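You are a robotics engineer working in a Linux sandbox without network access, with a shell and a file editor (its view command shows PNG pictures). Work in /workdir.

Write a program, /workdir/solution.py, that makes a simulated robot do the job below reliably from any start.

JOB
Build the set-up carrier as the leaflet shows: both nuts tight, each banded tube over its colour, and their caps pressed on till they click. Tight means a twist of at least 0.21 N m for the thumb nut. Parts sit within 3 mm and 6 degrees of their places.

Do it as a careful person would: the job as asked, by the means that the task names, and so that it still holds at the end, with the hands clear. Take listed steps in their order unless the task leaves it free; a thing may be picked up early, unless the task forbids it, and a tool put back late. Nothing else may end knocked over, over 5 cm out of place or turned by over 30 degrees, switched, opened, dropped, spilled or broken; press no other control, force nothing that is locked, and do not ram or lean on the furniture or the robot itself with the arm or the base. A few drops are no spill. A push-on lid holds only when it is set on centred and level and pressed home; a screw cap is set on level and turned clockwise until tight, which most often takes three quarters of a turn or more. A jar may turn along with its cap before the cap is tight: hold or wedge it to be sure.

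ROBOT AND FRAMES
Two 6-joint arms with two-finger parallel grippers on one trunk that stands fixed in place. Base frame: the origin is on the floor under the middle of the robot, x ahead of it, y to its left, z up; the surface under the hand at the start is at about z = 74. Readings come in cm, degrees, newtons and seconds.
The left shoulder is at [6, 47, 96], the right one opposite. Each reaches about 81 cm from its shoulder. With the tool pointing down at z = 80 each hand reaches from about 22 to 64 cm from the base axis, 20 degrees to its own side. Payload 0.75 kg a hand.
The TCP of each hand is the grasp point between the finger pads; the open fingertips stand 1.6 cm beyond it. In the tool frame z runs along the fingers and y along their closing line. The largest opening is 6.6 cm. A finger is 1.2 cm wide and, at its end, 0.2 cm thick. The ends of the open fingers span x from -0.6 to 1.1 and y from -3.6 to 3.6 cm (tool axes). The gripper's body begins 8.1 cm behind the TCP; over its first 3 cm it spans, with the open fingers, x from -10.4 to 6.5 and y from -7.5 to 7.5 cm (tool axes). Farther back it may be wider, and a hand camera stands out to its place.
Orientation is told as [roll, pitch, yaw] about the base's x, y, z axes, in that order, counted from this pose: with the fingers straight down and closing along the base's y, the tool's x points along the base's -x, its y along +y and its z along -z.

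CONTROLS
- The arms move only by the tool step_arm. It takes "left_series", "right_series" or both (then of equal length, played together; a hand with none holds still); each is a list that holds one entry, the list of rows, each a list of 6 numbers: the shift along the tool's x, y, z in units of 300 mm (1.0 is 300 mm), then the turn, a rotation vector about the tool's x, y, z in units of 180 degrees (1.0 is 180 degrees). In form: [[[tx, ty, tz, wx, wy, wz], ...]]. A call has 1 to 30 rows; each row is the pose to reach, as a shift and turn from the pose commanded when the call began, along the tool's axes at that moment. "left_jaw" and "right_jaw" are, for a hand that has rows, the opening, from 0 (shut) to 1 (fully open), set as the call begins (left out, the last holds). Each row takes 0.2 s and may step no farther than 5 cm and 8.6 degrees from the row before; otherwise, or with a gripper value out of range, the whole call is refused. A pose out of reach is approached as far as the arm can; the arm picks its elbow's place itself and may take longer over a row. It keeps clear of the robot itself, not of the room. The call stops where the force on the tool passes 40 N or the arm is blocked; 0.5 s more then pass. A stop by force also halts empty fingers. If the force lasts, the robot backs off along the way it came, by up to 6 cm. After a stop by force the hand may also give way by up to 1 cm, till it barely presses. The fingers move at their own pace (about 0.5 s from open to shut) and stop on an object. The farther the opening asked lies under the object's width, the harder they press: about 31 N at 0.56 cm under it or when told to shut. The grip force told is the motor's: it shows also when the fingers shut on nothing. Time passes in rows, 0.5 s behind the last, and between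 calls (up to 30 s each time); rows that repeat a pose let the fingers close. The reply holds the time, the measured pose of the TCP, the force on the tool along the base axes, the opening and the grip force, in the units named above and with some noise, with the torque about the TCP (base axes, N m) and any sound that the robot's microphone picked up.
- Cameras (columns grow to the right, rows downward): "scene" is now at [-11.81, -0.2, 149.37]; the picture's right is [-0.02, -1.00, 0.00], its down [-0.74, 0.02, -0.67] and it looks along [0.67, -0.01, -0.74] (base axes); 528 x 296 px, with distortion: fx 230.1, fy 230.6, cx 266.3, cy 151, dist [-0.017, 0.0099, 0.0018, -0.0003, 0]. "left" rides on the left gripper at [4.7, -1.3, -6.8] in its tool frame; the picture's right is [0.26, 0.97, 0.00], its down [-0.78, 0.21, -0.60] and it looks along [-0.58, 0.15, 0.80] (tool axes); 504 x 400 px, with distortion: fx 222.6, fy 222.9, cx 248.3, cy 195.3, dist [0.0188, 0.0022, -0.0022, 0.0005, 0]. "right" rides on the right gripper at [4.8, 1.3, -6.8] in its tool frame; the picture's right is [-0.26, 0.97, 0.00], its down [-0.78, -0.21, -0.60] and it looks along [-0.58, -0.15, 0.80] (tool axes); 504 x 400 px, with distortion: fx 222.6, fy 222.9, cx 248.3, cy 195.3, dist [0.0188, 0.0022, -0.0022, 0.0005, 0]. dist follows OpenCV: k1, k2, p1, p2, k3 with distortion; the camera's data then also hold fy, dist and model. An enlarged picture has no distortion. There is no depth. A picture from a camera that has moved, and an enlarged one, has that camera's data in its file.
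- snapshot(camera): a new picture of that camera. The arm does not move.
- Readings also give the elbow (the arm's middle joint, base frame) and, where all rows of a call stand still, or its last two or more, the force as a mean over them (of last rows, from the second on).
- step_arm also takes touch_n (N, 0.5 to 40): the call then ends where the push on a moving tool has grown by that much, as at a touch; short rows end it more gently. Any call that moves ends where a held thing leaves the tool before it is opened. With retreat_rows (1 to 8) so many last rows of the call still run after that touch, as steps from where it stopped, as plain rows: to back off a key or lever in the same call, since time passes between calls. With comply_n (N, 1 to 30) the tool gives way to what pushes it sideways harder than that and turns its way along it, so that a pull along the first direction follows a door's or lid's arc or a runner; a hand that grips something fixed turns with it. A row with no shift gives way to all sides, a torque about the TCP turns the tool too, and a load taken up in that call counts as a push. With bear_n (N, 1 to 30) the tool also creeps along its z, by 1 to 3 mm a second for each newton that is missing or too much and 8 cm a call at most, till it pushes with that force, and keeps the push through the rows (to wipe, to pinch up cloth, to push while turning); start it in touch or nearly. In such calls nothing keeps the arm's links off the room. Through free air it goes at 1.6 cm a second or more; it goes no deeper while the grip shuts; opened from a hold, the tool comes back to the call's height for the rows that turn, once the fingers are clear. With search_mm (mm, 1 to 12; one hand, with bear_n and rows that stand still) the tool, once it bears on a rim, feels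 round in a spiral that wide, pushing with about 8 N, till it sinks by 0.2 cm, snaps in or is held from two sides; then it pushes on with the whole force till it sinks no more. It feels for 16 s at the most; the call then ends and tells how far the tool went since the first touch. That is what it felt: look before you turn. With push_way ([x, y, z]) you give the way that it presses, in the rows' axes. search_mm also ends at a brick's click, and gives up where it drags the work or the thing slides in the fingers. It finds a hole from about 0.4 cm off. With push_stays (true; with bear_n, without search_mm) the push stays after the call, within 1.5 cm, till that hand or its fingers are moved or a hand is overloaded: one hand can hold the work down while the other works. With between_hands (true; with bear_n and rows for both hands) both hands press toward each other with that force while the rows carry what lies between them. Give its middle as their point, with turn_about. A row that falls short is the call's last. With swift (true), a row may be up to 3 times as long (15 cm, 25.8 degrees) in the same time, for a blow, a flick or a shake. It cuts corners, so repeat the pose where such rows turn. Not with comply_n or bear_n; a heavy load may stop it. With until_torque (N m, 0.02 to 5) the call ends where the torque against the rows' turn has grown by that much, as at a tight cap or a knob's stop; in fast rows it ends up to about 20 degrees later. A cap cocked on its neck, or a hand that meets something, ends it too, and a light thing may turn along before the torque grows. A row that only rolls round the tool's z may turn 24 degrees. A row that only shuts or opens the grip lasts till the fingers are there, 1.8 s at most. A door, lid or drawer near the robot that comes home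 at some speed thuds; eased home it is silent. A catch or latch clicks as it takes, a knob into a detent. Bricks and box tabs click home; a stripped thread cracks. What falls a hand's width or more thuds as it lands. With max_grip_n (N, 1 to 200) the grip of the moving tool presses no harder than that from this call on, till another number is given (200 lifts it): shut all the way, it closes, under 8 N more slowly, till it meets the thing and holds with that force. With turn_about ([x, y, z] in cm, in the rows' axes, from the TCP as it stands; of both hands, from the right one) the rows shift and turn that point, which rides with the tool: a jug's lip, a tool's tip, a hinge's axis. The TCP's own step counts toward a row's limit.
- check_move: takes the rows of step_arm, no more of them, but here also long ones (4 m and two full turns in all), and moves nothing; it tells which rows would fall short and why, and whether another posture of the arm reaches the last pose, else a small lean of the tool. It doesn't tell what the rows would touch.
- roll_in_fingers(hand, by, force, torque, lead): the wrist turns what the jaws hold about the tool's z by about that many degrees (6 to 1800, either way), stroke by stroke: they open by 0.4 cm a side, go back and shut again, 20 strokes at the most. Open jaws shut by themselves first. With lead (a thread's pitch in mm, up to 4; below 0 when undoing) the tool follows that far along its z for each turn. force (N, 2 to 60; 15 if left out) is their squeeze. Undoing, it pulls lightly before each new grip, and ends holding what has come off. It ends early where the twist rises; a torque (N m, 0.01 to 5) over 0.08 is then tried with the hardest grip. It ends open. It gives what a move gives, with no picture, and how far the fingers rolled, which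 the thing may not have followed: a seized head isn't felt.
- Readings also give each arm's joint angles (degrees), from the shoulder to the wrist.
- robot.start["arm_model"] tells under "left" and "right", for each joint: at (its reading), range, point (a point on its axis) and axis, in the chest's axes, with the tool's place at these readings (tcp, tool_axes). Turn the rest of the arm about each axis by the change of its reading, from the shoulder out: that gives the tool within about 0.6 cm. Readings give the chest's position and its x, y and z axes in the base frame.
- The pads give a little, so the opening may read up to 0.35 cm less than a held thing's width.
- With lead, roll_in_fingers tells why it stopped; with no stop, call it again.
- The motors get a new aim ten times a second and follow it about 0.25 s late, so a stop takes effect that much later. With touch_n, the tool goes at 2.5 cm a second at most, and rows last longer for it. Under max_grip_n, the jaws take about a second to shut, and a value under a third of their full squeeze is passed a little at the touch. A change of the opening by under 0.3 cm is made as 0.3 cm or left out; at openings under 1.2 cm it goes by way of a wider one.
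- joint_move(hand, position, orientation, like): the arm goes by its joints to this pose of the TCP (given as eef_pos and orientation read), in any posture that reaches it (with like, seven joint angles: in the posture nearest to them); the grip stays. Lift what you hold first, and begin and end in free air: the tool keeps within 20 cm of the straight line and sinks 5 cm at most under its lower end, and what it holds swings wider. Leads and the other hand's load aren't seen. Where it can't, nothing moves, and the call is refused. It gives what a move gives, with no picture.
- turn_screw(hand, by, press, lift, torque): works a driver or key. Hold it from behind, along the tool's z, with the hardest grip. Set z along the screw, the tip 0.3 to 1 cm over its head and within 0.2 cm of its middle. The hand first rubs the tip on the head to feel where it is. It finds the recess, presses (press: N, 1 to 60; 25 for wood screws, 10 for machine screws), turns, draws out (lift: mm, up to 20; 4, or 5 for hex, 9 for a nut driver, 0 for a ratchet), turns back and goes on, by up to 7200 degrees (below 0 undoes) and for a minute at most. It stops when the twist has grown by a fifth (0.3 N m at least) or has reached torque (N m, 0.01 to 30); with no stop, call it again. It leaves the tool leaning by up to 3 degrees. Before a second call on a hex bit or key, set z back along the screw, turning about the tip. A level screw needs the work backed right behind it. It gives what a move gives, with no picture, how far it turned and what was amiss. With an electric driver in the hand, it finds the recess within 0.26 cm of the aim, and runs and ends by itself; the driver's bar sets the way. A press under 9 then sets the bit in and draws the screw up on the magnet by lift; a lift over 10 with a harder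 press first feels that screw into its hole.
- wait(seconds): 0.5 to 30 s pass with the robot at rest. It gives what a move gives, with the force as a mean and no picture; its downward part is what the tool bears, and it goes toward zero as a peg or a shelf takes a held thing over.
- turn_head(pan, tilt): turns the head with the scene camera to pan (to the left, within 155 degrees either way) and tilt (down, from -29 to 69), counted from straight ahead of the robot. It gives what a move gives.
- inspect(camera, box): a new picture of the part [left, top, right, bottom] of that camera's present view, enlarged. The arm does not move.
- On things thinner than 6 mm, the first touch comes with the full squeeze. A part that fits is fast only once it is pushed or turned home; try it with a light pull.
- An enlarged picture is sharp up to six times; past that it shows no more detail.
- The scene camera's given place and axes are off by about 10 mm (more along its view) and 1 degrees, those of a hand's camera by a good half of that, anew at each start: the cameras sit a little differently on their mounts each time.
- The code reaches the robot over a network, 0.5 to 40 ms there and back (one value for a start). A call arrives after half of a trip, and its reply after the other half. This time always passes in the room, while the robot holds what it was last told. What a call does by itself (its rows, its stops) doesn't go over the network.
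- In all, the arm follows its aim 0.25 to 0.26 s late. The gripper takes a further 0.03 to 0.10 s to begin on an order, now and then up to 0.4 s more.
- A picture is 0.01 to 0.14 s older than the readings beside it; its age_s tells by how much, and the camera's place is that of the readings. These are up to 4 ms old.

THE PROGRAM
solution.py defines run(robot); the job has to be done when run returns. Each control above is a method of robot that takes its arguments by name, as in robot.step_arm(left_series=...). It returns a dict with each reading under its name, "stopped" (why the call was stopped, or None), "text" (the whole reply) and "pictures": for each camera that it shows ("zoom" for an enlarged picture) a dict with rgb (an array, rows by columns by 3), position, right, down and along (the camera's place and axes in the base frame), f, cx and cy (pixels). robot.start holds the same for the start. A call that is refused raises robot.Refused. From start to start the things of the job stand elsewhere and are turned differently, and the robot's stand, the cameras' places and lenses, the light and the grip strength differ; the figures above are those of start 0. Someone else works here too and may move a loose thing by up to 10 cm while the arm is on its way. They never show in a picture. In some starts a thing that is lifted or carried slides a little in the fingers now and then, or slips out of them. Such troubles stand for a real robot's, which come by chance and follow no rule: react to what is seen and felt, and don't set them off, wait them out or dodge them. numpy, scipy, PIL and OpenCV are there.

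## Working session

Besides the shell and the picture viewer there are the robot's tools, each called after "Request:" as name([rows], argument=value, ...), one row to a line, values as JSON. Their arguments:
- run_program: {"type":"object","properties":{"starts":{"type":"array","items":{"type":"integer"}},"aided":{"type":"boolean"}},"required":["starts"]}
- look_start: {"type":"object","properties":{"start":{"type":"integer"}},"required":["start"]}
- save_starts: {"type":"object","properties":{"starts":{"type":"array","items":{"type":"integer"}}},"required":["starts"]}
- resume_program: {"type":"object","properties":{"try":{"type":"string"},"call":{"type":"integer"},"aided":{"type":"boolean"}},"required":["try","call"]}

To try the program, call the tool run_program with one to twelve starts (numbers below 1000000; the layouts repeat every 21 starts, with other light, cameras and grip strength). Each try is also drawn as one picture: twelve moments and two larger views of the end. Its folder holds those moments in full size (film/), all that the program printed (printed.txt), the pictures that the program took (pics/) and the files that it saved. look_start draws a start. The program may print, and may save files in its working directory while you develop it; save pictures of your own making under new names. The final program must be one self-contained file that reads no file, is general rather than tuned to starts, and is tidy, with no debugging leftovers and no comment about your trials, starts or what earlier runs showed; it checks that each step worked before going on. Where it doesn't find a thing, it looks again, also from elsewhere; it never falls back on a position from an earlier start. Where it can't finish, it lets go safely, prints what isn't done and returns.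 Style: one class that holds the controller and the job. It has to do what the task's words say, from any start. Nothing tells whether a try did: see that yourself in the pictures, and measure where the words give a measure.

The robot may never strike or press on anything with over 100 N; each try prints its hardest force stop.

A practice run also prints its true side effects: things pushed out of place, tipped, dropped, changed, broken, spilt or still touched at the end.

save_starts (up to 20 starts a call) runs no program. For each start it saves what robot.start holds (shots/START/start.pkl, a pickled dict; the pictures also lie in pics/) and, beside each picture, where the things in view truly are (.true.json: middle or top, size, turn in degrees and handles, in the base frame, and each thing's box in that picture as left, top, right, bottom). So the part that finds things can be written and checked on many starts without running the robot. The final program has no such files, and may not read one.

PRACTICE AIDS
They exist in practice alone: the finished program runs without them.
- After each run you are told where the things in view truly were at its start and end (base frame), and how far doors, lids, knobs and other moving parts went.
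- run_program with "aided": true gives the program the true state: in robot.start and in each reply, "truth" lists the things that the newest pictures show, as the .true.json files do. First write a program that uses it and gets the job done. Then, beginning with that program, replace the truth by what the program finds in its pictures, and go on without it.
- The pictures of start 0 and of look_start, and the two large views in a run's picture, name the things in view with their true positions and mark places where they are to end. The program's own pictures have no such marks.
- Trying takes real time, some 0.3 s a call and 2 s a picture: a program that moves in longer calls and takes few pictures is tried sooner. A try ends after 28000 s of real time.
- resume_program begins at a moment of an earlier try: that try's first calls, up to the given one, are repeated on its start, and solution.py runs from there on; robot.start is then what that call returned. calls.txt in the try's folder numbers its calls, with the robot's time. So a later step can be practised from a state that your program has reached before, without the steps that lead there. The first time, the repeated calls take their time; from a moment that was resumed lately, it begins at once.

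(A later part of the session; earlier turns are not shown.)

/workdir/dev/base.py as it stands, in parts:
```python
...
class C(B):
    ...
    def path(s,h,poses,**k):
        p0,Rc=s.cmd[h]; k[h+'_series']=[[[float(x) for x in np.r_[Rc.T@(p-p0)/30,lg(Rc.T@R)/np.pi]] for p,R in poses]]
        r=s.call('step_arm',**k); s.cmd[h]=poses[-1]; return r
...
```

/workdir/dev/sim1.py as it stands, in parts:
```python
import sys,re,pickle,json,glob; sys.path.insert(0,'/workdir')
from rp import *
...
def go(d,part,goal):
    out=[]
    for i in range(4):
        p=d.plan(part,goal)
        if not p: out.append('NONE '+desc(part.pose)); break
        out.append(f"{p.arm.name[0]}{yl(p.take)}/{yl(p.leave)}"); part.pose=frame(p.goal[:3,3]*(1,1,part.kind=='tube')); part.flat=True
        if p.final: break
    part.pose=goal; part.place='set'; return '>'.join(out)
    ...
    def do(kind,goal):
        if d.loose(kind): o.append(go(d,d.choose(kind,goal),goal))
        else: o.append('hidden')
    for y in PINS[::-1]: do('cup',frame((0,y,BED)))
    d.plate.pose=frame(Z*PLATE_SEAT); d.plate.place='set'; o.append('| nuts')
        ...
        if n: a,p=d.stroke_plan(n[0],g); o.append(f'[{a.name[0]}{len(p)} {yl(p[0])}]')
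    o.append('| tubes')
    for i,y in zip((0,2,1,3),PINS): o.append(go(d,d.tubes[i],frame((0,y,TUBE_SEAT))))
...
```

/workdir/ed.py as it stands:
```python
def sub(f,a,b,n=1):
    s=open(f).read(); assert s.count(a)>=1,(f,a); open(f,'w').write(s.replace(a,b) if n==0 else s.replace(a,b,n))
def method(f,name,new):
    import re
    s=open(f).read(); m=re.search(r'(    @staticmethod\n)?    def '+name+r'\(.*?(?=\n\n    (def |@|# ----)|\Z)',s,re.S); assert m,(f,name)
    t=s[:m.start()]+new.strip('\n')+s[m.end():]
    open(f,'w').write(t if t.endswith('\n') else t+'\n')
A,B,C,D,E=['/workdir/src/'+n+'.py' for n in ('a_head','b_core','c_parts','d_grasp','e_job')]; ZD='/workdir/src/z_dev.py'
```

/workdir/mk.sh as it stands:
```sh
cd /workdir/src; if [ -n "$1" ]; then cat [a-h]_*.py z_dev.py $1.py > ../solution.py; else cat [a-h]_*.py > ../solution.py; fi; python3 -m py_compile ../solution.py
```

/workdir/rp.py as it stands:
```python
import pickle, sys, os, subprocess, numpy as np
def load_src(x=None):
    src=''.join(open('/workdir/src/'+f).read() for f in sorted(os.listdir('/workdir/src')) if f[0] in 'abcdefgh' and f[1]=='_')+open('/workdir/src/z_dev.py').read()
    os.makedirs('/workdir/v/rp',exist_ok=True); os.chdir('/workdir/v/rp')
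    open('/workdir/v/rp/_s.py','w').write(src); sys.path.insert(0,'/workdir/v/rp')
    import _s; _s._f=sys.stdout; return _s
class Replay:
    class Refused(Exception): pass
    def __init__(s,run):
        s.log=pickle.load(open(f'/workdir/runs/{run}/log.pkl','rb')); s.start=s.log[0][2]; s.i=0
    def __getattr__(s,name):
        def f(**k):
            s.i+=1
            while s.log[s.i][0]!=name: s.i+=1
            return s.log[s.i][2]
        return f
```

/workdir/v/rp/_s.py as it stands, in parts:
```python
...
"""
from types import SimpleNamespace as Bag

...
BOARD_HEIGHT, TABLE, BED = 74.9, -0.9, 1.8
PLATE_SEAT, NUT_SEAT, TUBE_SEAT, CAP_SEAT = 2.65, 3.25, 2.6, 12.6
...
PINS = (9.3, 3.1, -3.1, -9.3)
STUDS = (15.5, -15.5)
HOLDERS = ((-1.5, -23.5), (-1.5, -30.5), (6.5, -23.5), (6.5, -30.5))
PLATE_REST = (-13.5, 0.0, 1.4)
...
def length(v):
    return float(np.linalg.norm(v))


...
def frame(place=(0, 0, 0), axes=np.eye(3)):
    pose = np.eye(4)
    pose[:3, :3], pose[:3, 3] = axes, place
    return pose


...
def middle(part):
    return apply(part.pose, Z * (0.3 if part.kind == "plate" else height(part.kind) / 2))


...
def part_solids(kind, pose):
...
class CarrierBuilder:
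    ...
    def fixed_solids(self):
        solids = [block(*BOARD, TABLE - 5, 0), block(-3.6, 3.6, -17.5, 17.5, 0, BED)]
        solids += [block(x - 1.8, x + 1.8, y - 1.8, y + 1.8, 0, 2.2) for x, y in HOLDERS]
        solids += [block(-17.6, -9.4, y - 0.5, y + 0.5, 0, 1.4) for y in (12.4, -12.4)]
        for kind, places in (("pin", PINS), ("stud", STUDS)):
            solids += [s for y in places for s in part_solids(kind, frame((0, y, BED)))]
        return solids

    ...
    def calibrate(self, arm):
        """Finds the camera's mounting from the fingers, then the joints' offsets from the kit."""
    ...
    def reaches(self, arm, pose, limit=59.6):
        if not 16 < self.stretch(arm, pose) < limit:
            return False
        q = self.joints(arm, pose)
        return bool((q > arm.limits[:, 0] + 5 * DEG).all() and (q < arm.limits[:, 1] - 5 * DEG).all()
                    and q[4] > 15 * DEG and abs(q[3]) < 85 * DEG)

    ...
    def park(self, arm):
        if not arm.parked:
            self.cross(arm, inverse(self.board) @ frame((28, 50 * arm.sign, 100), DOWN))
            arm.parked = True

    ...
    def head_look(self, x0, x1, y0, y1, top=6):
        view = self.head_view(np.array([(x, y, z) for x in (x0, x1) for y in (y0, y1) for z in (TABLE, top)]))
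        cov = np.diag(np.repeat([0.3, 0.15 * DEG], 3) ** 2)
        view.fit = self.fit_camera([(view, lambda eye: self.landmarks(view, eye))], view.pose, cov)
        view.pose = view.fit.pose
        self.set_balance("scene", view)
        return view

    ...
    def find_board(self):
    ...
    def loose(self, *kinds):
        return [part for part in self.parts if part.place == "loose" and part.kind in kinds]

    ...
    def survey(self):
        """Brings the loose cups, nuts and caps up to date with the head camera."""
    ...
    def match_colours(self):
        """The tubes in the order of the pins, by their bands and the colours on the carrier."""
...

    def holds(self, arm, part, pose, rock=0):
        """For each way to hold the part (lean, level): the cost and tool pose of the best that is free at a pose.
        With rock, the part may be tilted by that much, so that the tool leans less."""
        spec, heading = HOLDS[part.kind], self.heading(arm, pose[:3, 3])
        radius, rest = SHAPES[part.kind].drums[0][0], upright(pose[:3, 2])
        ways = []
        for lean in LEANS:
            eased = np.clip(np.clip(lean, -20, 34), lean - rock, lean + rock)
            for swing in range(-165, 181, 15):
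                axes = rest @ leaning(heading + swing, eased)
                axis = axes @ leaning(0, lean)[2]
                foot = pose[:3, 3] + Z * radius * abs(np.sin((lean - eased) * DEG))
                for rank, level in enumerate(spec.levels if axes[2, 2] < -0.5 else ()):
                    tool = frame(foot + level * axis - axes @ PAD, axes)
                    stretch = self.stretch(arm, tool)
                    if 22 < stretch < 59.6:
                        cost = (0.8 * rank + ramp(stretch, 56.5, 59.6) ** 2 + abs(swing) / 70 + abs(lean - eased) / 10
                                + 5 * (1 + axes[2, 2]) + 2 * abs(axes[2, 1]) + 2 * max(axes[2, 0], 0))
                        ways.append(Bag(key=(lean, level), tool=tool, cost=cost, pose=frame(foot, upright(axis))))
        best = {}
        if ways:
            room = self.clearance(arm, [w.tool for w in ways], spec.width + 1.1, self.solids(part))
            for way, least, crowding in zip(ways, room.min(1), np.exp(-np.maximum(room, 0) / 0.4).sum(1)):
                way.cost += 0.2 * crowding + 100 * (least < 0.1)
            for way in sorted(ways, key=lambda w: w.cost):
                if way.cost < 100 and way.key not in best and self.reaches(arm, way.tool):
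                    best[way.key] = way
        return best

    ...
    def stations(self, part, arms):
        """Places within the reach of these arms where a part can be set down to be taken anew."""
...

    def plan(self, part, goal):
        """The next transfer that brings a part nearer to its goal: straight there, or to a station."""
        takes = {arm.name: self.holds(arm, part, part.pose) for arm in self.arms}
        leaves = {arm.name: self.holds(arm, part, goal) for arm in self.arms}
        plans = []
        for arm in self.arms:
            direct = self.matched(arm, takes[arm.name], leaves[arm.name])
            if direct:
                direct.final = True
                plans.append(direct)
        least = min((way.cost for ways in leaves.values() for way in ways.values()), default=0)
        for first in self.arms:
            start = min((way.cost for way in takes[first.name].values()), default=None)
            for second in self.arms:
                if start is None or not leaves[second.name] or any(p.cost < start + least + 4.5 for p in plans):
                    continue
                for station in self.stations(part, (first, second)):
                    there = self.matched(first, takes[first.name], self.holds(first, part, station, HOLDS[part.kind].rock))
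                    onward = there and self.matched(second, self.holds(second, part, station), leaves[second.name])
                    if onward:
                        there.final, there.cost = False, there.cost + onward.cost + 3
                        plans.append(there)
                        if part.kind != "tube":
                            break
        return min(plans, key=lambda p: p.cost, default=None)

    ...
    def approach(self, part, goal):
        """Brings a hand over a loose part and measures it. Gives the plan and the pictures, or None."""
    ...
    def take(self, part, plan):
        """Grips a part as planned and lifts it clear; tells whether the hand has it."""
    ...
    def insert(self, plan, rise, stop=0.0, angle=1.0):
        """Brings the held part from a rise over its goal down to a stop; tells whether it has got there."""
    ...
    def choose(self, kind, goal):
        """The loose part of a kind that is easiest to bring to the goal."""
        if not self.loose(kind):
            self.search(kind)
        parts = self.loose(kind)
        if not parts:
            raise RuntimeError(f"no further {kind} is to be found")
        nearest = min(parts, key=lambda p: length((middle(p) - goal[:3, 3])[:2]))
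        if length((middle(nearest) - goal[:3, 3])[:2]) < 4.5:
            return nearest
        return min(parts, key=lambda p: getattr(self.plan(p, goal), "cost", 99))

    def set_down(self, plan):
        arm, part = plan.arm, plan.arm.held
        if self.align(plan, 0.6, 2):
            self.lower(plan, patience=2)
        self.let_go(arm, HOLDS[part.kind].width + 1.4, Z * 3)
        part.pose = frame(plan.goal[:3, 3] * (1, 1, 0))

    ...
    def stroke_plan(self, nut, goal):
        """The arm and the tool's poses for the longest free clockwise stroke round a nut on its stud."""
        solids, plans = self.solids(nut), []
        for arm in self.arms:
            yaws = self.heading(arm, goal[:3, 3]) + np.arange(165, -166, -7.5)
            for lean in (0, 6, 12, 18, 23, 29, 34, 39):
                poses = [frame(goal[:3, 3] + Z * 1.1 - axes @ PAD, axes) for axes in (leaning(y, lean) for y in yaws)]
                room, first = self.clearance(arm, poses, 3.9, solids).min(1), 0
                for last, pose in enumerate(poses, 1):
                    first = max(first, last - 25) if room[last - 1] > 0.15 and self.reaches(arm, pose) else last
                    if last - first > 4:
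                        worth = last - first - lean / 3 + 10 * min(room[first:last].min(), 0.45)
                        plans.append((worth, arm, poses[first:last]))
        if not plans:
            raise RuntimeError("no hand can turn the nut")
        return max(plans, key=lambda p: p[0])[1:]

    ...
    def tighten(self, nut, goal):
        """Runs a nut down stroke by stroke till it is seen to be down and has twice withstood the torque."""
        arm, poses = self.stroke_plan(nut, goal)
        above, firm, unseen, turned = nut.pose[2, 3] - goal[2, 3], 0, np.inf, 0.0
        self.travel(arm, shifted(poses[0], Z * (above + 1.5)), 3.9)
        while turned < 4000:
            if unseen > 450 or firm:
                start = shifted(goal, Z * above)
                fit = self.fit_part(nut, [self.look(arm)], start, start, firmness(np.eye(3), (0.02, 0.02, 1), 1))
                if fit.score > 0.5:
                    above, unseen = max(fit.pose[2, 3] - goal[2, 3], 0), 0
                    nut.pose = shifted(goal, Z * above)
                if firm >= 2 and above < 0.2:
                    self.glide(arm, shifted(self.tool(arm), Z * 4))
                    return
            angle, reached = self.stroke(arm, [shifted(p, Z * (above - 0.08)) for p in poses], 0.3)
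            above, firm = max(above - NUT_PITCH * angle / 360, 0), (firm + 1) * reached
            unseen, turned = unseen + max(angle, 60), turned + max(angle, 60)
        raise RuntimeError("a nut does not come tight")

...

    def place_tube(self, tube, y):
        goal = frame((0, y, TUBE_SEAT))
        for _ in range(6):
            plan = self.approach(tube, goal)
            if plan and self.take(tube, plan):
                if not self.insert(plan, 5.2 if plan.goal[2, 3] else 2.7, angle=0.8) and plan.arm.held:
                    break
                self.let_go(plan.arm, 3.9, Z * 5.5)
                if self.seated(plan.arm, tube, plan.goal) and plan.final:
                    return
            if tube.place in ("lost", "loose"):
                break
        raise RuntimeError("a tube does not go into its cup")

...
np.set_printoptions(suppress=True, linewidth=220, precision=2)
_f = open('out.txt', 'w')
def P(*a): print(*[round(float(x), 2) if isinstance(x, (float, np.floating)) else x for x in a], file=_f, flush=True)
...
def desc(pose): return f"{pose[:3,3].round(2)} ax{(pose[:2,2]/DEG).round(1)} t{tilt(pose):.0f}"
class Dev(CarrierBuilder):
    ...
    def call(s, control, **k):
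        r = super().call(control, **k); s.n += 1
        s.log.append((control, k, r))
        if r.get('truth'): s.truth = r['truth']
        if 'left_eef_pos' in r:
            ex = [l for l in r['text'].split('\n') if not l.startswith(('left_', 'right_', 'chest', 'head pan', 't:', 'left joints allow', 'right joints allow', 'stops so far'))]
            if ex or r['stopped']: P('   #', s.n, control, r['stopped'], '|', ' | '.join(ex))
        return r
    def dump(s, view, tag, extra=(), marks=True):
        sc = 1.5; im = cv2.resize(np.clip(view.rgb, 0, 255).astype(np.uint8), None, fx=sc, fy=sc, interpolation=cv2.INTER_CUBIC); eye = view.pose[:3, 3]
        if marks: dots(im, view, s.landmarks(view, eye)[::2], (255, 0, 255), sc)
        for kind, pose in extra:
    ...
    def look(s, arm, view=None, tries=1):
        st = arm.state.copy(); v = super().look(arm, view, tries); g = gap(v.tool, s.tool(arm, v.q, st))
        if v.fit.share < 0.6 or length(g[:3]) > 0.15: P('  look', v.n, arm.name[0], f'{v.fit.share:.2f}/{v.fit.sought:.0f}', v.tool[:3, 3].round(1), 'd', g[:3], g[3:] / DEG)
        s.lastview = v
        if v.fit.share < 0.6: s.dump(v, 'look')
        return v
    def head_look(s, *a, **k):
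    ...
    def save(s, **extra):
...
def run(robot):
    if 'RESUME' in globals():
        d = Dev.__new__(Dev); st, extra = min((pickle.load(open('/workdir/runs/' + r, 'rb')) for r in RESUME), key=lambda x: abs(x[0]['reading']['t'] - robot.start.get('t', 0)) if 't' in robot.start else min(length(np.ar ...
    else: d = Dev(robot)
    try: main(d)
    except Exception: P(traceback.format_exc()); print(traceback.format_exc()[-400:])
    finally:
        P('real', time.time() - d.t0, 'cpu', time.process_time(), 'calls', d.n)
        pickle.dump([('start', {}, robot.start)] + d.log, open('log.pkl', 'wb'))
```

```bash
cd /workdir && python3 - <<'EOF'
import sys; sys.path.insert(0,'/workdir')
from ed import *
sub(E,"room[last - 1] > 0.15 and self.reaches(arm, pose) else last","room[last - 1] > 0.08 and self.reaches(arm, pose, 59.8) else last")
sub(E,"if last - first > 4:","if last - first > 3:")
sub(E,"unseen + max(angle, 60), turned + max(angle, 60)","unseen + max(angle, 30), turned + max(angle, 30)")
sub(D,"def holds(self, arm, part, pose, rock=0):","def holds(self, arm, part, pose, rock=0, solids=None):")
sub(D,"spec.width + 1.1, self.solids(part))","spec.width + 1.1, solids or self.solids(part))")
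sub(D,'''    def plan(self, part, goal):
        """The next transfer that brings a part nearer to its goal: straight there, or to a station."""
''','''    def shut_in(self, part):
        """Whether what is built before a loose part's turn will keep the hands from it."""
        later = [("cup", (0, y, BED)) for y in PINS] + [("plate", PLATE_REST if part.kind == "cup" else Z * PLATE_SEAT)]
        later += [("tube", (0, y, TUBE_SEAT) if part.kind == "cap" else (*xy, 0)) for y, xy in zip(PINS, HOLDERS)]
        solids = self.fixed_solids() + [s for kind, place in later for s in part_solids(kind, frame(place))]
        pose = frame(middle(part) * (1, 1, 0))
        return len({lean for arm in self.arms for lean, _ in self.holds(arm, part, pose, solids=solids)}) < 2

    def plan(self, part, goal):
        """The next transfer that brings a part nearer to its goal: straight there, or to a station."""
''')
sub(E,'''return min(parts, key=lambda p: getattr(self.plan(p, goal), "cost", 99))''','''return min(parts, key=lambda p: getattr(self.plan(p, goal), "cost", 99) - 20 * self.shut_in(p))''')
open(E,'a').write('''
    def make_way(self):
        """Sets the nuts and caps that would be shut in later down where they stay within reach."""
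        self.survey()
        for part in self.loose("nut", "cap"):
            arms = [arm for arm in self.arms if self.shut_in(part) and self.holds(arm, part, part.pose)]
            for station in self.stations(part, arms[-1:])[:1] if arms else ():
                plan = self.approach(part, station)
                if plan and self.take(part, plan):
                    self.set_down(plan)

    def prepare(self):
        self.find_board()
        self.tubes = self.match_colours()
        for arm in self.arms[::-1]:
            self.calibrate(arm)
        self.make_way()

    def steps(self):
        steps = [("finding the kit", self.prepare)]
        steps += [(f"cup {i + 1}", partial(self.place_cup, y)) for i, y in enumerate(PINS)][::-1]
        steps += [("keeper plate", self.place_plate)]
        steps += [(f"nut {i + 1}", partial(self.place_nut, y)) for i, y in enumerate(STUDS)]
        steps += [("making way", self.make_way)]
        steps += [(f"tube {i + 1}", partial(self.place_tube, y)) for i, y in enumerate(PINS)]
        return steps + [(f"cap {i + 1}", partial(self.place_cap, y)) for i, y in enumerate(PINS)]
''')
sub(E,'''    def place_tube(self, tube, y):
        goal = frame((0, y, TUBE_SEAT))''','''    def place_tube(self, y):
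        tube, goal = self.tubes[PINS.index(y)], frame((0, y, TUBE_SEAT))''')
sub(A,"from types import","from functools import partial\nfrom types import")
sub(ZD,"if v.fit.share < 0.6 or length(g[:3]) > 0.15:","if v.fit.share < 0.45 or length(g[:3]) > 0.25:")
sub(ZD,"if v.fit.share < 0.6: s.dump(v, 'look')","if v.fit.share < 0.45: s.dump(v, 'look')")
sub(ZD,"s.log.append((control, k, r))","s.log.append((control, k, r)); LOG.write(pickle.dumps((s.n, control, k, r))); LOG.flush()")
sub(ZD,"_f = open('out.txt', 'w')","_f = open('out.txt', 'w'); LOG = open('log.pks', 'wb')")
sub(ZD,"        pickle.dump([('start', {}, robot.start)] + d.log, open('log.pkl', 'wb'))\n","        LOG.write(pickle.dumps((0, 'start', {}, robot.start))); LOG.flush()\n")
sub(ZD,"' | '.join(ex))","' | '.join(l for l in ex if l != r['stopped']))")
sub('/workdir/dev/sim1.py',"    for y in PINS[::-1]: do(","""    def way():
        for p in d.loose('nut','cap'):
            if d.shut_in(p):
                arms=[a for a in d.arms if d.holds(a,p,p.pose)]; o.append(f'SHUT {p.kind} {middle(p)[:2]}')
                if arms: g=d.stations(p,arms[-1:])[0]; o.append(go(d,p,g)+str(g[:2,3])); p.place='loose'
    way()
    for y in PINS[::-1]: do(""")
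sub('/workdir/dev/sim1.py',"o.append('| tubes')","o.append('| tubes'); way()")
EOF
cat > src/x9.py <<'EOF'
def main(d):
    if not hasattr(d,'done'): d.done=[]
    try:
        for name,step in d.steps():
            if name in d.done: continue
            P('=====',name,d.n,d.reading['t']); step(); d.done.append(name); d.save()
            if name=='finding the kit': P(*d.colours,[t.pose[:2,3] for t in d.tubes],[(p.kind,desc(p.pose)) for p in d.parts[5:]])
        print('ALL DONE')
    except RuntimeError as e: print('FAILED',name,e); P('FAILED',name,e)
    for a in d.arms: d.park(a)
    d.head_look(-26,15,-38,38,14)
    P('END',[(t['name'].split()[-1],t['centre'],t['tilt']) for t in getattr(d,'truth',[])])
EOF
sh mk.sh x9; (python3 dev/sim1.py 0 3 6 7 8 10 > v/s1.txt 2>&1 &) ; sleep 1; python3 dev/sim1.py 13 17 4 2 19 20 > v/s2.txt 2>&1; sleep 10; cat v/s1.txt v/s2.txt; df -h /workdir | tail -1
```

```text
0 [49. -6.] r29/29 l34/34 l23/23 l16/16 | nuts l8/8 [l25 6] r19/29 [r25 0] | tubes r23/23 r16/16 r8/8 r0/0 | caps r18/29 r16/16 r8/8 r22/54
3 [49. -1.] SHUT cap [ 6.6 -3.3] r23/23[ -7.75 -21.  ] l39/39 l23/23 l16/16 l8/8 | nuts l8/8 [l25 0] r30/20 [r25 0] | tubes r39/39 r23/23 r16/16 r8/8 | caps l16/16 r23/23 r16/16 r32/39>r16/16
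6 [59.  9.] l31/46 l29/29 l16/16 l8/8 | nuts l8/8 [l25 6] l0/0>r29/29 [r4 29] | tubes r39/39>l39/39 r39/39>l39/39 r54/54 r39/39 | caps l16/16 l29/29 r54/54 r39/39
7 [49. -1.] SHUT cap [ 7.2 -1.8] r29/29[ -7.75 -21.  ] l39/39 l29/29 l16/16 l24/8 | nuts l8/8 [l25 0] l0/0>r8/8 [r25 0] | tubes r39/39 r23/23 r16/16 r8/8 | caps r9/39 r23/23 r16/16 r8/8
8 [49. -6.] r34/34 l39/39 l23/23 l16/16 | nuts l8/8 [l25 6] l0/0>r8/8 [r25 0] | tubes r23/23 r16/16 r8/8 r0/0 | caps l16/16 r16/16 r8/8 hidden
10 [54.  4.] SHUT cap [ 6.8 -0.3] l39/39[ 1.75 22.  ] l39/39 l29/29 l16/16 l19/8 | nuts l8/8 [l25 0] r34/34 [r14 6] | tubes r29/29>l29/29 r39/39 r29/29 r23/23 | caps l8/8 l10/23 r29/29 r16/16
13 [54.  4.] l46/46 l23/23 l16/16 l23/8 | nuts l42/0 [l25 0] l7/34>r8/8 [r14 6] | tubes r29/29>l29/29 r39/39 r29/29 r23/23 | caps l8/8 l34/34 r29/29 r16/16
17 [54. -1.] SHUT cap [ 7.7 -5.2] r34/34[ -7.75 -21.  ] r46/39 l34/34 l23/23 l16/16 | nuts l8/8 [l25 6] r36/0 [r25 0] | tubes r46/46 r34/34 r23/23 r16/16 | caps r15/46 r8/34 r23/23 r16/16
4 [54. -1.] r46/46 l22/34 l23/23 l16/16 | nuts l8/8 [l25 6] l0/0>r8/8 [r25 0] | tubes r46/46 r34/34 r23/23 r16/16 | caps l16/16 l6/29 r3/23 r29/29
2 [54. -6.] l0/0>r46/46 l54/54 l34/34 l23/23 | nuts l16/16 [l17 12] l28/20>r8/8 [r25 0] | tubes r34/34 r23/23 r16/16 r8/8 | caps l39/39 r23/23 r16/16 r8/20
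19 [54. -1.] l54/54 r23/23 l23/23 l23/16 | nuts l8/8 [l25 6] l24/10>r8/8 [r25 0] | tubes r46/46 r34/34 r23/23 r16/16 | caps l16/16 r11/34 r23/23 r23/23
20 [54. -6.] l0/0>r39/39 l54/54 l34/34 l29/29 | nuts l16/16 [l17 12] l0/0>r8/8 [r25 0] | tubes r34/34 r23/23 r16/16 r8/8 | caps r34/34 r23/23 r16/16 r8/8
/dev/vda        252G  3.0G   79G   4% /
```

```bash
cd /workdir && python3 - <<'EOF'
import sys; sys.path.insert(0,'/workdir')
from ed import *
sub(E,"worth = last - first - lean / 3","worth = 12 * np.log(last - first - 1) - lean / 3")
EOF
sh mk.sh x9
```

```text
(no output)
```

Request:
run_program(starts=[105,107,108,111,115,117,118,119], aided=true)

```text
start 105: the program ran to its end; ended at 277 s after 210 calls; force stops 0; side effects: none; picture: runs/020_start105/film.png
truly, at the start (base frame, cm): short yellow cup middle [59.6, 18.1, 77.6], turned 177.0 degrees; short yellow cup middle [45.7, 26.9, 77.6], turned -20.0 degrees; short yellow cup middle [53.5, 27.3, 77.6], turned 15.0 degrees; short yellow cup middle [57.9, -1.9, 77.6], turned -67.0 degrees; keeper plate middle [35.5, -6.0, 76.6], turned -90.0 degrees; blue-banded master tube middle [47.5, -29.5, 80.4], turned -90.0 degrees; white-banded master tube middle [55.5, -29.5, 80.4], turned -90.0 degrees; green-banded master tube middle [47.5, -36.5, 80.4], turned -90.0 degrees; orange-banded master tube middle [55.5, -36.5, 80.4], turned -90.0 degrees; thumb nut middle [26.4, 13.4, 75.1], turned -103.0 degrees; thumb nut middle [40.4, 19.3, 75.7], turned -72.0 degrees; small red cap middle [61.2, -14.5, 75.3], turned 116.0 degrees; small red cap middle [29.1, -13.2, 75.6], turned -131.0 degrees; small red cap middle [60.3, -41.5, 75.2], turned -16.0 degrees; carrier kit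 board middle [44.0, -6.0, 75.5], turned -90.0 degrees; set-up carrier middle [49.0, -6.0, 77.4], turned -90.0 degrees
truly, at the end (base frame, cm): short yellow cup middle [48.8, -9.1, 79.4], turned 140.0 degrees; short yellow cup middle [48.8, -2.9, 79.4], turned -41.0 degrees; short yellow cup middle [48.7, 3.3, 79.4], turned -7.0 degrees; short yellow cup middle [48.9, -15.3, 79.4], turned -70.0 degrees; keeper plate middle [48.8, -6.1, 77.8], turned -89.0 degrees; blue-banded master tube middle [47.5, -29.5, 80.4], turned -90.0 degrees; white-banded master tube middle [55.5, -29.5, 80.4], turned -90.0 degrees; green-banded master tube middle [47.5, -36.5, 80.4], turned -90.0 degrees; orange-banded master tube middle [55.5, -36.5, 80.4], turned -90.0 degrees; thumb nut middle [26.4, 13.4, 75.1], turned -103.0 degrees; thumb nut middle [48.7, 9.5, 79.6], turned 117.0 degrees; small red cap middle [61.2, -14.5, 75.3], turned 116.0 degrees; small red cap middle [29.1, -13.2, 75.6], turned -131.0 degrees; small red cap middle [60.3, -41.5, 75.2], turned -16.0 degrees; small red cap middle [55.2, -40.8, 75.6], turned -5.0 degrees; set-up carrier middle [48.8, -6.0, 77.4], turned -89.0 degrees
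truly, parts that move: brown mailer right front ear turns from 90 (shut) to 0 (open) degrees: -0 at the start, -0 to -0 on the way, -0 at the end; brown mailer right inner wall turns from 90 (shut) to 0 (open) degrees: 0 at the start, 0 to 0 on the way, 0 at the end
                ~~~~^^
  File "solution.py", line 1490, in place_nut
    self.tighten(self.bring("nut", goal, self.fit_nut), goal)
    ~~~~~~~~~~~~^^^^^^^^^^^^^^^^^^^^^^^^^^^^^^^^^^^^^^^^^^^^^
  File "solution.py", line 1484, in tighten
    above, firm = max(above - NUT_PITCH * angle / 360, 0), (firm + 1) * reached
                              ^^^^^^^^^
NameError: name 'NUT_PITCH' is not defined

start 107: the program ran to its end; ended at 339 s after 274 calls; force stops 0; side effects: none; picture: runs/020_start107/film.png
truly, at the start (base frame, cm): short yellow cup middle [54.8, 18.8, 77.6], turned 83.0 degrees; short yellow cup middle [63.9, 27.7, 77.6], turned 65.0 degrees; short yellow cup middle [63.4, 7.3, 77.6], turned -119.0 degrees; short yellow cup middle [51.9, 26.6, 77.6], turned 143.0 degrees; keeper plate middle [40.5, -6.0, 76.6], turned -90.0 degrees; blue-banded master tube middle [52.5, -29.5, 80.4], turned -90.0 degrees; white-banded master tube middle [60.5, -29.5, 80.4], turned -90.0 degrees; green-banded master tube middle [52.5, -36.5, 80.4], turned -90.0 degrees; orange-banded master tube middle [60.5, -36.5, 80.4], turned -90.0 degrees; thumb nut middle [34.0, 13.0, 75.7], turned 83.0 degrees; thumb nut middle [31.7, 24.7, 75.2], turned 74.0 degrees; small red cap middle [33.3, -17.4, 75.6], turned 65.0 degrees; small red cap middle [47.7, -37.0, 75.6], turned -105.0 degrees; small red cap middle [31.7, -36.6, 75.3], turned 68.0 degrees; small red cap middle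 [48.4, -42.9, 74.7], turned 24.0 degrees; carrier kit board middle [49.0, -6.0, 75.5], turned -90.0 degrees
truly, at the end (base frame, cm): short yellow cup middle [53.7, 3.3, 79.4], turned 64.0 degrees; short yellow cup middle [53.8, -2.9, 79.4], turned 37.0 degrees; short yellow cup middle [53.9, -9.0, 79.4], turned -135.0 degrees; short yellow cup middle [53.9, -15.3, 79.4], turned 68.0 degrees; keeper plate middle [53.8, -5.9, 77.8], turned -89.0 degrees; blue-banded master tube middle [52.5, -29.5, 80.4], turned -90.0 degrees; white-banded master tube middle [60.5, -29.5, 80.4], turned -90.0 degrees; green-banded master tube middle [52.5, -36.5, 80.4], turned -90.0 degrees; orange-banded master tube middle [60.5, -36.5, 80.4], turned -90.0 degrees; thumb nut middle [53.6, 9.5, 79.6], turned -22.0 degrees; thumb nut middle [31.7, 24.7, 75.2], turned 74.0 degrees; small red cap middle [33.3, -17.4, 75.6], turned 65.0 degrees; small red cap middle [47.7, -37.0, 75.6], turned -105.0 degrees; small red cap middle [31.7, -36.6, 75.3], turned 68.0 degrees; small red cap middle [48.4, -42.9, 74.7], turned 24.0 degrees; set-up carrier middle [53.8, -6.0, 77.4], turned -89.0 degrees
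truly, parts that move: brown mailer right front ear turns from 90 (shut) to 0 (open) degrees: -0 at the start, -0 to -0 on the way, -0 at the end
                ~~~~^^
  File "solution.py", line 1490, in place_nut
    self.tighten(self.bring("nut", goal, self.fit_nut), goal)
    ~~~~~~~~~~~~^^^^^^^^^^^^^^^^^^^^^^^^^^^^^^^^^^^^^^^^^^^^^
  File "solution.py", line 1484, in tighten
    above, firm = max(above - NUT_PITCH * angle / 360, 0), (firm + 1) * reached
                              ^^^^^^^^^
NameError: name 'NUT_PITCH' is not defined

start 108: the program ran to its end; ended at 317 s after 220 calls; force stops 0; side effects: none; picture: runs/020_start108/film.png
truly, at the start (base frame, cm): short yellow cup middle [59.1, 17.0, 77.6], turned 39.0 degrees; short yellow cup middle [47.9, 28.1, 77.6], turned -112.0 degrees; short yellow cup middle [42.0, 20.9, 77.6], turned 178.0 degrees; short yellow cup middle [29.6, 22.9, 77.6], turned -40.0 degrees; keeper plate middle [35.5, -1.0, 76.6], turned -90.0 degrees; blue-banded master tube middle [47.5, -24.5, 80.4], turned -90.0 degrees; white-banded master tube middle [55.5, -24.5, 80.4], turned -90.0 degrees; green-banded master tube middle [47.5, -31.5, 80.4], turned -90.0 degrees; orange-banded master tube middle [55.5, -31.5, 80.4], turned -90.0 degrees; thumb nut middle [26.8, 10.5, 75.3], turned 26.0 degrees; thumb nut middle [29.1, 15.3, 75.7], turned 22.0 degrees; small red cap middle [61.0, -6.3, 75.4], turned -104.0 degrees; small red cap middle [27.8, -31.4, 75.6], turned 33.0 degrees; small red cap middle [55.6, -4.3, 75.6], turned -109.0 degrees; small red cap middle [29.5, -9.9, 75.6], turned 12.0 degrees; carrier kit board middle [44.0, -1.0, 75.5], turned -90.0 degrees
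truly, at the end (base frame, cm): short yellow cup middle [49.0, -10.3, 79.4], turned 29.0 degrees; short yellow cup middle [49.0, 2.1, 79.4], turned -134.0 degrees; short yellow cup middle [49.0, -4.1, 79.4], turned 164.0 degrees; short yellow cup middle [49.0, 8.3, 79.4], turned -36.0 degrees; keeper plate middle [48.9, -1.0, 77.8], turned -90.0 degrees; blue-banded master tube middle [47.5, -24.5, 80.4], turned -90.0 degrees; white-banded master tube middle [55.5, -24.5, 80.4], turned -90.0 degrees; green-banded master tube middle [47.5, -31.5, 80.4], turned -90.0 degrees; orange-banded master tube middle [55.5, -31.5, 80.4], turned -90.0 degrees; thumb nut middle [26.8, 10.5, 75.3], turned 28.0 degrees; thumb nut middle [49.0, 14.5, 79.6], turned -151.0 degrees; small red cap middle [41.1, -27.6, 75.6], turned -162.0 degrees; small red cap middle [27.8, -31.4, 75.6], turned 33.0 degrees; small red cap middle [41.2, -21.9, 75.6], turned -128.0 degrees; small red cap middle [29.5, -9.9, 75.6], turned 12.0 degrees; set-up carrier middle [49.0, -1.0, 77.4], turned -90.0 degrees
truly, parts that move: brown mailer right front ear turns from 90 (shut) to 0 (open) degrees: -0 at the start, -0 to -0 on the way, -0 at the end
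                ~~~~^^
  File "solution.py", line 1490, in place_nut
    self.tighten(self.bring("nut", goal, self.fit_nut), goal)
    ~~~~~~~~~~~~^^^^^^^^^^^^^^^^^^^^^^^^^^^^^^^^^^^^^^^^^^^^^
  File "solution.py", line 1484, in tighten
    above, firm = max(above - NUT_PITCH * angle / 360, 0), (firm + 1) * reached
                              ^^^^^^^^^
NameError: name 'NUT_PITCH' is not defined

start 111: the program ran to its end; ended at 248 s after 187 calls; force stops 0; side effects: none; picture: runs/020_start111/film.png
truly, at the start (base frame, cm): short yellow cup middle [37.8, 21.6, 77.6], turned -137.0 degrees; short yellow cup middle [37.8, 38.9, 77.6], turned 69.0 degrees; short yellow cup middle [72.1, 39.2, 77.3], turned -91.0 degrees; short yellow cup middle [52.5, 32.5, 77.6], turned -74.0 degrees; keeper plate middle [45.5, 9.0, 76.6], turned -90.0 degrees; blue-banded master tube middle [57.5, -14.5, 80.4], turned -90.0 degrees; white-banded master tube middle [65.5, -14.5, 80.4], turned -90.0 degrees; green-banded master tube middle [57.5, -21.5, 80.4], turned -90.0 degrees; orange-banded master tube middle [65.5, -21.5, 80.4], turned -90.0 degrees; thumb nut middle [41.3, 31.6, 75.7], turned 144.0 degrees; thumb nut middle [55.8, 39.2, 75.7], turned -21.0 degrees; small red cap middle [39.2, 8.6, 75.6], turned 43.0 degrees; small red cap middle [38.2, -12.4, 75.6], turned 103.0 degrees; small red cap middle [46.7, -24.3, 75.6], turned 67.0 degrees; small red cap middle [40.7, -23.4, 75.6], turned -22.0 degrees; carrier kit board middle [54.0, 9.0, 75.5], turned -90.0 degrees
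truly, at the end (base frame, cm): short yellow cup middle [59.0, 12.1, 79.4], turned -132.0 degrees; short yellow cup middle [59.0, 18.3, 79.4], turned 55.0 degrees; short yellow cup middle [59.0, -0.3, 79.4], turned -126.0 degrees; short yellow cup middle [59.0, 5.9, 79.4], turned -94.0 degrees; keeper plate middle [59.0, 8.9, 77.8], turned -90.0 degrees; blue-banded master tube middle [57.5, -14.5, 80.4], turned -90.0 degrees; white-banded master tube middle [65.5, -14.5, 80.4], turned -90.0 degrees; green-banded master tube middle [57.5, -21.5, 80.4], turned -90.0 degrees; orange-banded master tube middle [65.5, -21.5, 80.4], turned -90.0 degrees; thumb nut middle [59.0, 24.5, 79.6], turned -37.0 degrees; thumb nut middle [55.8, 39.2, 75.7], turned -21.0 degrees; small red cap middle [39.2, 8.6, 75.6], turned 43.0 degrees; small red cap middle [38.2, -12.4, 75.6], turned 103.0 degrees; small red cap middle [46.7, -24.3, 75.6], turned 67.0 degrees; small red cap middle [40.7, -23.4, 75.6], turned -22.0 degrees; set-up carrier middle [59.0, 9.0, 77.4], turned -90.0 degrees
                ~~~~^^
  File "solution.py", line 1490, in place_nut
    self.tighten(self.bring("nut", goal, self.fit_nut), goal)
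    ~~~~~~~~~~~~^^^^^^^^^^^^^^^^^^^^^^^^^^^^^^^^^^^^^^^^^^^^^
  File "solution.py", line 1484, in tighten
    above, firm = max(above - NUT_PITCH * angle / 360, 0), (firm + 1) * reached
                              ^^^^^^^^^
NameError: name 'NUT_PITCH' is not defined

start 115: the program ran to its end; ended at 276 s after 209 calls; force stops 0; side effects: none; picture: runs/020_start115/film.png
truly, at the start (base frame, cm): short yellow cup middle [30.2, 22.4, 77.2], turned -176.0 degrees; short yellow cup middle [60.0, 35.0, 77.6], turned -90.0 degrees; short yellow cup middle [47.3, 36.4, 77.6], turned -1.0 degrees; short yellow cup middle [63.5, 17.3, 77.6], turned 11.0 degrees; keeper plate middle [40.5, 4.0, 76.6], turned -90.0 degrees; blue-banded master tube middle [52.5, -19.5, 80.4], turned -90.0 degrees; white-banded master tube middle [60.5, -19.5, 80.4], turned -90.0 degrees; green-banded master tube middle [52.5, -26.5, 80.4], turned -90.0 degrees; orange-banded master tube middle [60.5, -26.5, 80.4], turned -90.0 degrees; thumb nut middle [46.2, 26.8, 75.7], turned -81.0 degrees; thumb nut middle [34.2, 15.3, 75.7], turned 96.0 degrees; small red cap middle [60.8, 3.7, 75.6], turned 53.0 degrees; small red cap middle [31.8, -0.7, 75.3], turned -130.0 degrees; small red cap middle [42.0, -29.3, 75.6], turned -101.0 degrees; small red cap middle [46.3, -17.9, 75.6], turned 107.0 degrees; carrier kit board middle [49.0, 4.0, 75.5], turned -90.0 degrees
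truly, at the end (base frame, cm): short yellow cup middle [54.0, 13.3, 79.4], turned -167.0 degrees; short yellow cup middle [54.0, 0.9, 79.4], turned -121.0 degrees; short yellow cup middle [54.0, 7.1, 79.4], turned -26.0 degrees; short yellow cup middle [54.0, -5.3, 79.4], turned -9.0 degrees; keeper plate middle [54.0, 4.1, 77.8], turned -90.0 degrees; blue-banded master tube middle [52.5, -19.5, 80.4], turned -90.0 degrees; white-banded master tube middle [60.5, -19.5, 80.4], turned -90.0 degrees; green-banded master tube middle [52.5, -26.5, 80.4], turned -90.0 degrees; orange-banded master tube middle [60.5, -26.5, 80.4], turned -90.0 degrees; thumb nut middle [54.0, 19.5, 79.6], turned 82.0 degrees; thumb nut middle [34.2, 15.3, 75.7], turned 96.0 degrees; small red cap middle [55.0, 26.2, 75.6], turned 23.0 degrees; small red cap middle [31.8, -0.7, 75.3], turned -131.0 degrees; small red cap middle [42.0, -29.3, 75.6], turned -101.0 degrees; small red cap middle [46.3, -17.9, 75.6], turned 107.0 degrees; set-up carrier middle [54.0, 4.0, 77.4], turned -90.0 degrees
truly, parts that move: brown mailer right front ear turns from 90 (shut) to 0 (open) degrees: -0 at the start, -0 to -0 on the way, -0 at the end
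                ~~~~^^
  File "solution.py", line 1490, in place_nut
    self.tighten(self.bring("nut", goal, self.fit_nut), goal)
    ~~~~~~~~~~~~^^^^^^^^^^^^^^^^^^^^^^^^^^^^^^^^^^^^^^^^^^^^^
  File "solution.py", line 1484, in tighten
    above, firm = max(above - NUT_PITCH * angle / 360, 0), (firm + 1) * reached
                              ^^^^^^^^^
NameError: name 'NUT_PITCH' is not defined

start 117: the program ran to its end; ended at 289 s after 206 calls; force stops 0; side effects: none; picture: runs/020_start117/film.png
truly, at the start (base frame, cm): short yellow cup middle [63.1, 17.9, 77.6], turned 34.0 degrees; short yellow cup middle [63.5, 27.8, 77.6], turned 148.0 degrees; short yellow cup middle [51.0, 22.5, 77.6], turned -90.0 degrees; short yellow cup middle [33.5, 30.1, 77.6], turned 68.0 degrees; keeper plate middle [40.5, -1.0, 76.6], turned -90.0 degrees; blue-banded master tube middle [52.5, -24.5, 80.4], turned -90.0 degrees; white-banded master tube middle [60.5, -24.5, 80.4], turned -90.0 degrees; green-banded master tube middle [52.5, -31.5, 80.4], turned -90.0 degrees; orange-banded master tube middle [60.5, -31.5, 80.4], turned -90.0 degrees; thumb nut middle [31.5, 18.8, 75.0], turned 13.0 degrees; thumb nut middle [52.5, 30.4, 75.7], turned -161.0 degrees; small red cap middle [33.2, -8.0, 75.6], turned -15.0 degrees; small red cap middle [45.8, -35.1, 75.6], turned 78.0 degrees; small red cap middle [64.5, -36.9, 75.2], turned -9.0 degrees; small red cap middle [46.7, -7.5, 75.6], turned 103.0 degrees; carrier kit board middle [49.0, -1.0, 75.5], turned -90.0 degrees
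truly, at the end (base frame, cm): short yellow cup middle [54.0, 8.3, 79.4], turned 18.0 degrees; short yellow cup middle [54.0, -4.1, 79.4], turned 119.0 degrees; short yellow cup middle [54.0, 2.1, 79.4], turned -105.0 degrees; short yellow cup middle [54.0, -10.3, 79.4], turned 39.0 degrees; keeper plate middle [54.1, -0.9, 77.8], turned -90.0 degrees; blue-banded master tube middle [52.5, -24.5, 80.4], turned -90.0 degrees; white-banded master tube middle [60.5, -24.5, 80.4], turned -90.0 degrees; green-banded master tube middle [52.5, -31.5, 80.4], turned -90.0 degrees; orange-banded master tube middle [60.5, -31.5, 80.4], turned -90.0 degrees; thumb nut middle [31.5, 18.8, 75.0], turned 13.0 degrees; thumb nut middle [54.0, 14.5, 79.6], turned 1.0 degrees; small red cap middle [33.2, -8.0, 75.6], turned -15.0 degrees; small red cap middle [45.8, -35.1, 75.6], turned 78.0 degrees; small red cap middle [64.5, -36.9, 75.2], turned -9.0 degrees; small red cap middle [46.7, -7.5, 75.6], turned 103.0 degrees; set-up carrier middle [54.0, -1.0, 77.4], turned -90.0 degrees
truly, parts that move: brown mailer right front ear turns from 90 (shut) to 0 (open) degrees: -0 at the start, -0 to -0 on the way, -0 at the end; brown mailer right inner wall turns from 90 (shut) to 0 (open) degrees: 0 at the start, 0 to 0 on the way, 0 at the end
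                ~~~~^^
  File "solution.py", line 1490, in place_nut
    self.tighten(self.bring("nut", goal, self.fit_nut), goal)
    ~~~~~~~~~~~~^^^^^^^^^^^^^^^^^^^^^^^^^^^^^^^^^^^^^^^^^^^^^
  File "solution.py", line 1484, in tighten
    above, firm = max(above - NUT_PITCH * angle / 360, 0), (firm + 1) * reached
                              ^^^^^^^^^
NameError: name 'NUT_PITCH' is not defined

start 118: the program ran to its end; ended at 283 s after 196 calls; force stops 0; side effects: none; picture: runs/020_start118/film.png
truly, at the start (base frame, cm): short yellow cup middle [40.2, 34.7, 77.6], turned -27.0 degrees; short yellow cup middle [63.3, 3.7, 77.6], turned 49.0 degrees; short yellow cup middle [30.8, 28.1, 77.3], turned 170.0 degrees; short yellow cup middle [53.5, 36.6, 77.6], turned -5.0 degrees; keeper plate middle [40.5, 4.0, 76.6], turned -90.0 degrees; blue-banded master tube middle [52.5, -19.5, 80.4], turned -90.0 degrees; white-banded master tube middle [60.5, -19.5, 80.4], turned -90.0 degrees; green-banded master tube middle [52.5, -26.5, 80.4], turned -90.0 degrees; orange-banded master tube middle [60.5, -26.5, 80.4], turned -90.0 degrees; thumb nut middle [31.5, 37.1, 75.3], turned -102.0 degrees; thumb nut middle [31.3, 8.4, 75.2], turned 66.0 degrees; small red cap middle [47.1, -8.2, 75.6], turned -32.0 degrees; small red cap middle [33.2, -32.5, 74.7], turned -84.0 degrees; small red cap middle [33.6, -20.5, 75.6], turned 167.0 degrees; small red cap middle [33.4, -4.6, 75.6], turned -53.0 degrees; carrier kit board middle [49.0, 4.0, 75.5], turned -90.0 degrees
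truly, at the end (base frame, cm): short yellow cup middle [54.0, 7.1, 79.4], turned -46.0 degrees; short yellow cup middle [54.0, -5.3, 79.4], turned 38.0 degrees; short yellow cup middle [54.0, 13.3, 79.4], turned 159.0 degrees; short yellow cup middle [54.0, 0.9, 79.4], turned -37.0 degrees; keeper plate middle [53.9, 4.1, 77.8], turned -90.0 degrees; blue-banded master tube middle [52.5, -19.5, 80.4], turned -90.0 degrees; white-banded master tube middle [60.5, -19.5, 80.4], turned -90.0 degrees; green-banded master tube middle [52.5, -26.5, 80.4], turned -90.0 degrees; orange-banded master tube middle [60.5, -26.5, 80.4], turned -90.0 degrees; thumb nut middle [31.5, 37.1, 75.3], turned -103.0 degrees; thumb nut middle [54.0, 19.5, 79.6], turned -157.0 degrees; small red cap middle [47.1, -8.2, 75.6], turned -32.0 degrees; small red cap middle [33.2, -32.5, 74.7], turned -84.0 degrees; small red cap middle [33.6, -20.5, 75.6], turned 167.0 degrees; small red cap middle [33.4, -4.6, 75.6], turned -53.0 degrees; set-up carrier middle [54.0, 4.0, 77.4], turned -90.0 degrees
truly, parts that move: brown mailer right front ear turns from 90 (shut) to 0 (open) degrees: -0 at the start, -0 to -0 on the way, -0 at the end; brown mailer right inner wall turns from 90 (shut) to 0 (open) degrees: 0 at the start, 0 to 0 on the way, 0 at the end
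                ~~~~^^
  File "solution.py", line 1490, in place_nut
    self.tighten(self.bring("nut", goal, self.fit_nut), goal)
    ~~~~~~~~~~~~^^^^^^^^^^^^^^^^^^^^^^^^^^^^^^^^^^^^^^^^^^^^^
  File "solution.py", line 1484, in tighten
    above, firm = max(above - NUT_PITCH * angle / 360, 0), (firm + 1) * reached
                              ^^^^^^^^^
NameError: name 'NUT_PITCH' is not defined

start 119: the program ran to its end; ended at 258 s after 191 calls; force stops 0; side effects: none; picture: runs/020_start119/film.png
truly, at the start (base frame, cm): short yellow cup middle [59.2, -7.4, 77.6], turned -23.0 degrees; short yellow cup middle [27.7, 7.9, 77.6], turned -25.0 degrees; short yellow cup middle [46.0, 17.5, 77.6], turned -90.0 degrees; short yellow cup middle [37.1, 26.6, 77.6], turned 165.0 degrees; keeper plate middle [35.5, -6.0, 76.6], turned -90.0 degrees; blue-banded master tube middle [47.5, -29.5, 80.4], turned -90.0 degrees; white-banded master tube middle [55.5, -29.5, 80.4], turned -90.0 degrees; green-banded master tube middle [47.5, -36.5, 80.4], turned -90.0 degrees; orange-banded master tube middle [55.5, -36.5, 80.4], turned -90.0 degrees; thumb nut middle [33.7, 15.2, 75.7], turned 149.0 degrees; thumb nut middle [26.1, 25.2, 75.4], turned -113.0 degrees; small red cap middle [56.8, -25.5, 75.6], turned 5.0 degrees; small red cap middle [29.0, -25.0, 75.6], turned 74.0 degrees; small red cap middle [46.6, -41.8, 75.3], turned 54.0 degrees; small red cap middle [41.5, -38.6, 75.6], turned 47.0 degrees; carrier kit board middle [44.0, -6.0, 75.5], turned -90.0 degrees
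truly, at the end (base frame, cm): short yellow cup middle [49.0, -9.1, 79.4], turned -3.0 degrees; short yellow cup middle [49.0, -15.3, 79.4], turned -58.0 degrees; short yellow cup middle [49.0, -2.9, 79.4], turned -102.0 degrees; short yellow cup middle [49.0, 3.3, 79.4], turned 152.0 degrees; keeper plate middle [49.1, -6.0, 77.8], turned -90.0 degrees; blue-banded master tube middle [47.5, -29.5, 80.4], turned -90.0 degrees; white-banded master tube middle [55.5, -29.5, 80.4], turned -90.0 degrees; green-banded master tube middle [47.5, -36.5, 80.4], turned -90.0 degrees; orange-banded master tube middle [55.5, -36.5, 80.4], turned -90.0 degrees; thumb nut middle [49.0, 9.5, 79.6], turned -18.0 degrees; thumb nut middle [26.1, 25.2, 75.4], turned -113.0 degrees; small red cap middle [56.8, -25.5, 75.6], turned 5.0 degrees; small red cap middle [29.0, -25.0, 75.6], turned 74.0 degrees; small red cap middle [46.6, -41.8, 75.3], turned 54.0 degrees; small red cap middle [41.5, -38.6, 75.6], turned 47.0 degrees; set-up carrier middle [49.0, -6.0, 77.4], turned -90.0 degrees
truly, parts that move: brown mailer right front ear turns from 90 (shut) to 0 (open) degrees: -0 at the start, -0 to -0 on the way, -0 at the end
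                ~~~~^^
  File "solution.py", line 1490, in place_nut
    self.tighten(self.bring("nut", goal, self.fit_nut), goal)
    ~~~~~~~~~~~~^^^^^^^^^^^^^^^^^^^^^^^^^^^^^^^^^^^^^^^^^^^^^
  File "solution.py", line 1484, in tighten
    above, firm = max(above - NUT_PITCH * angle / 360, 0), (firm + 1) * reached
                              ^^^^^^^^^
NameError: name 'NUT_PITCH' is not defined
```

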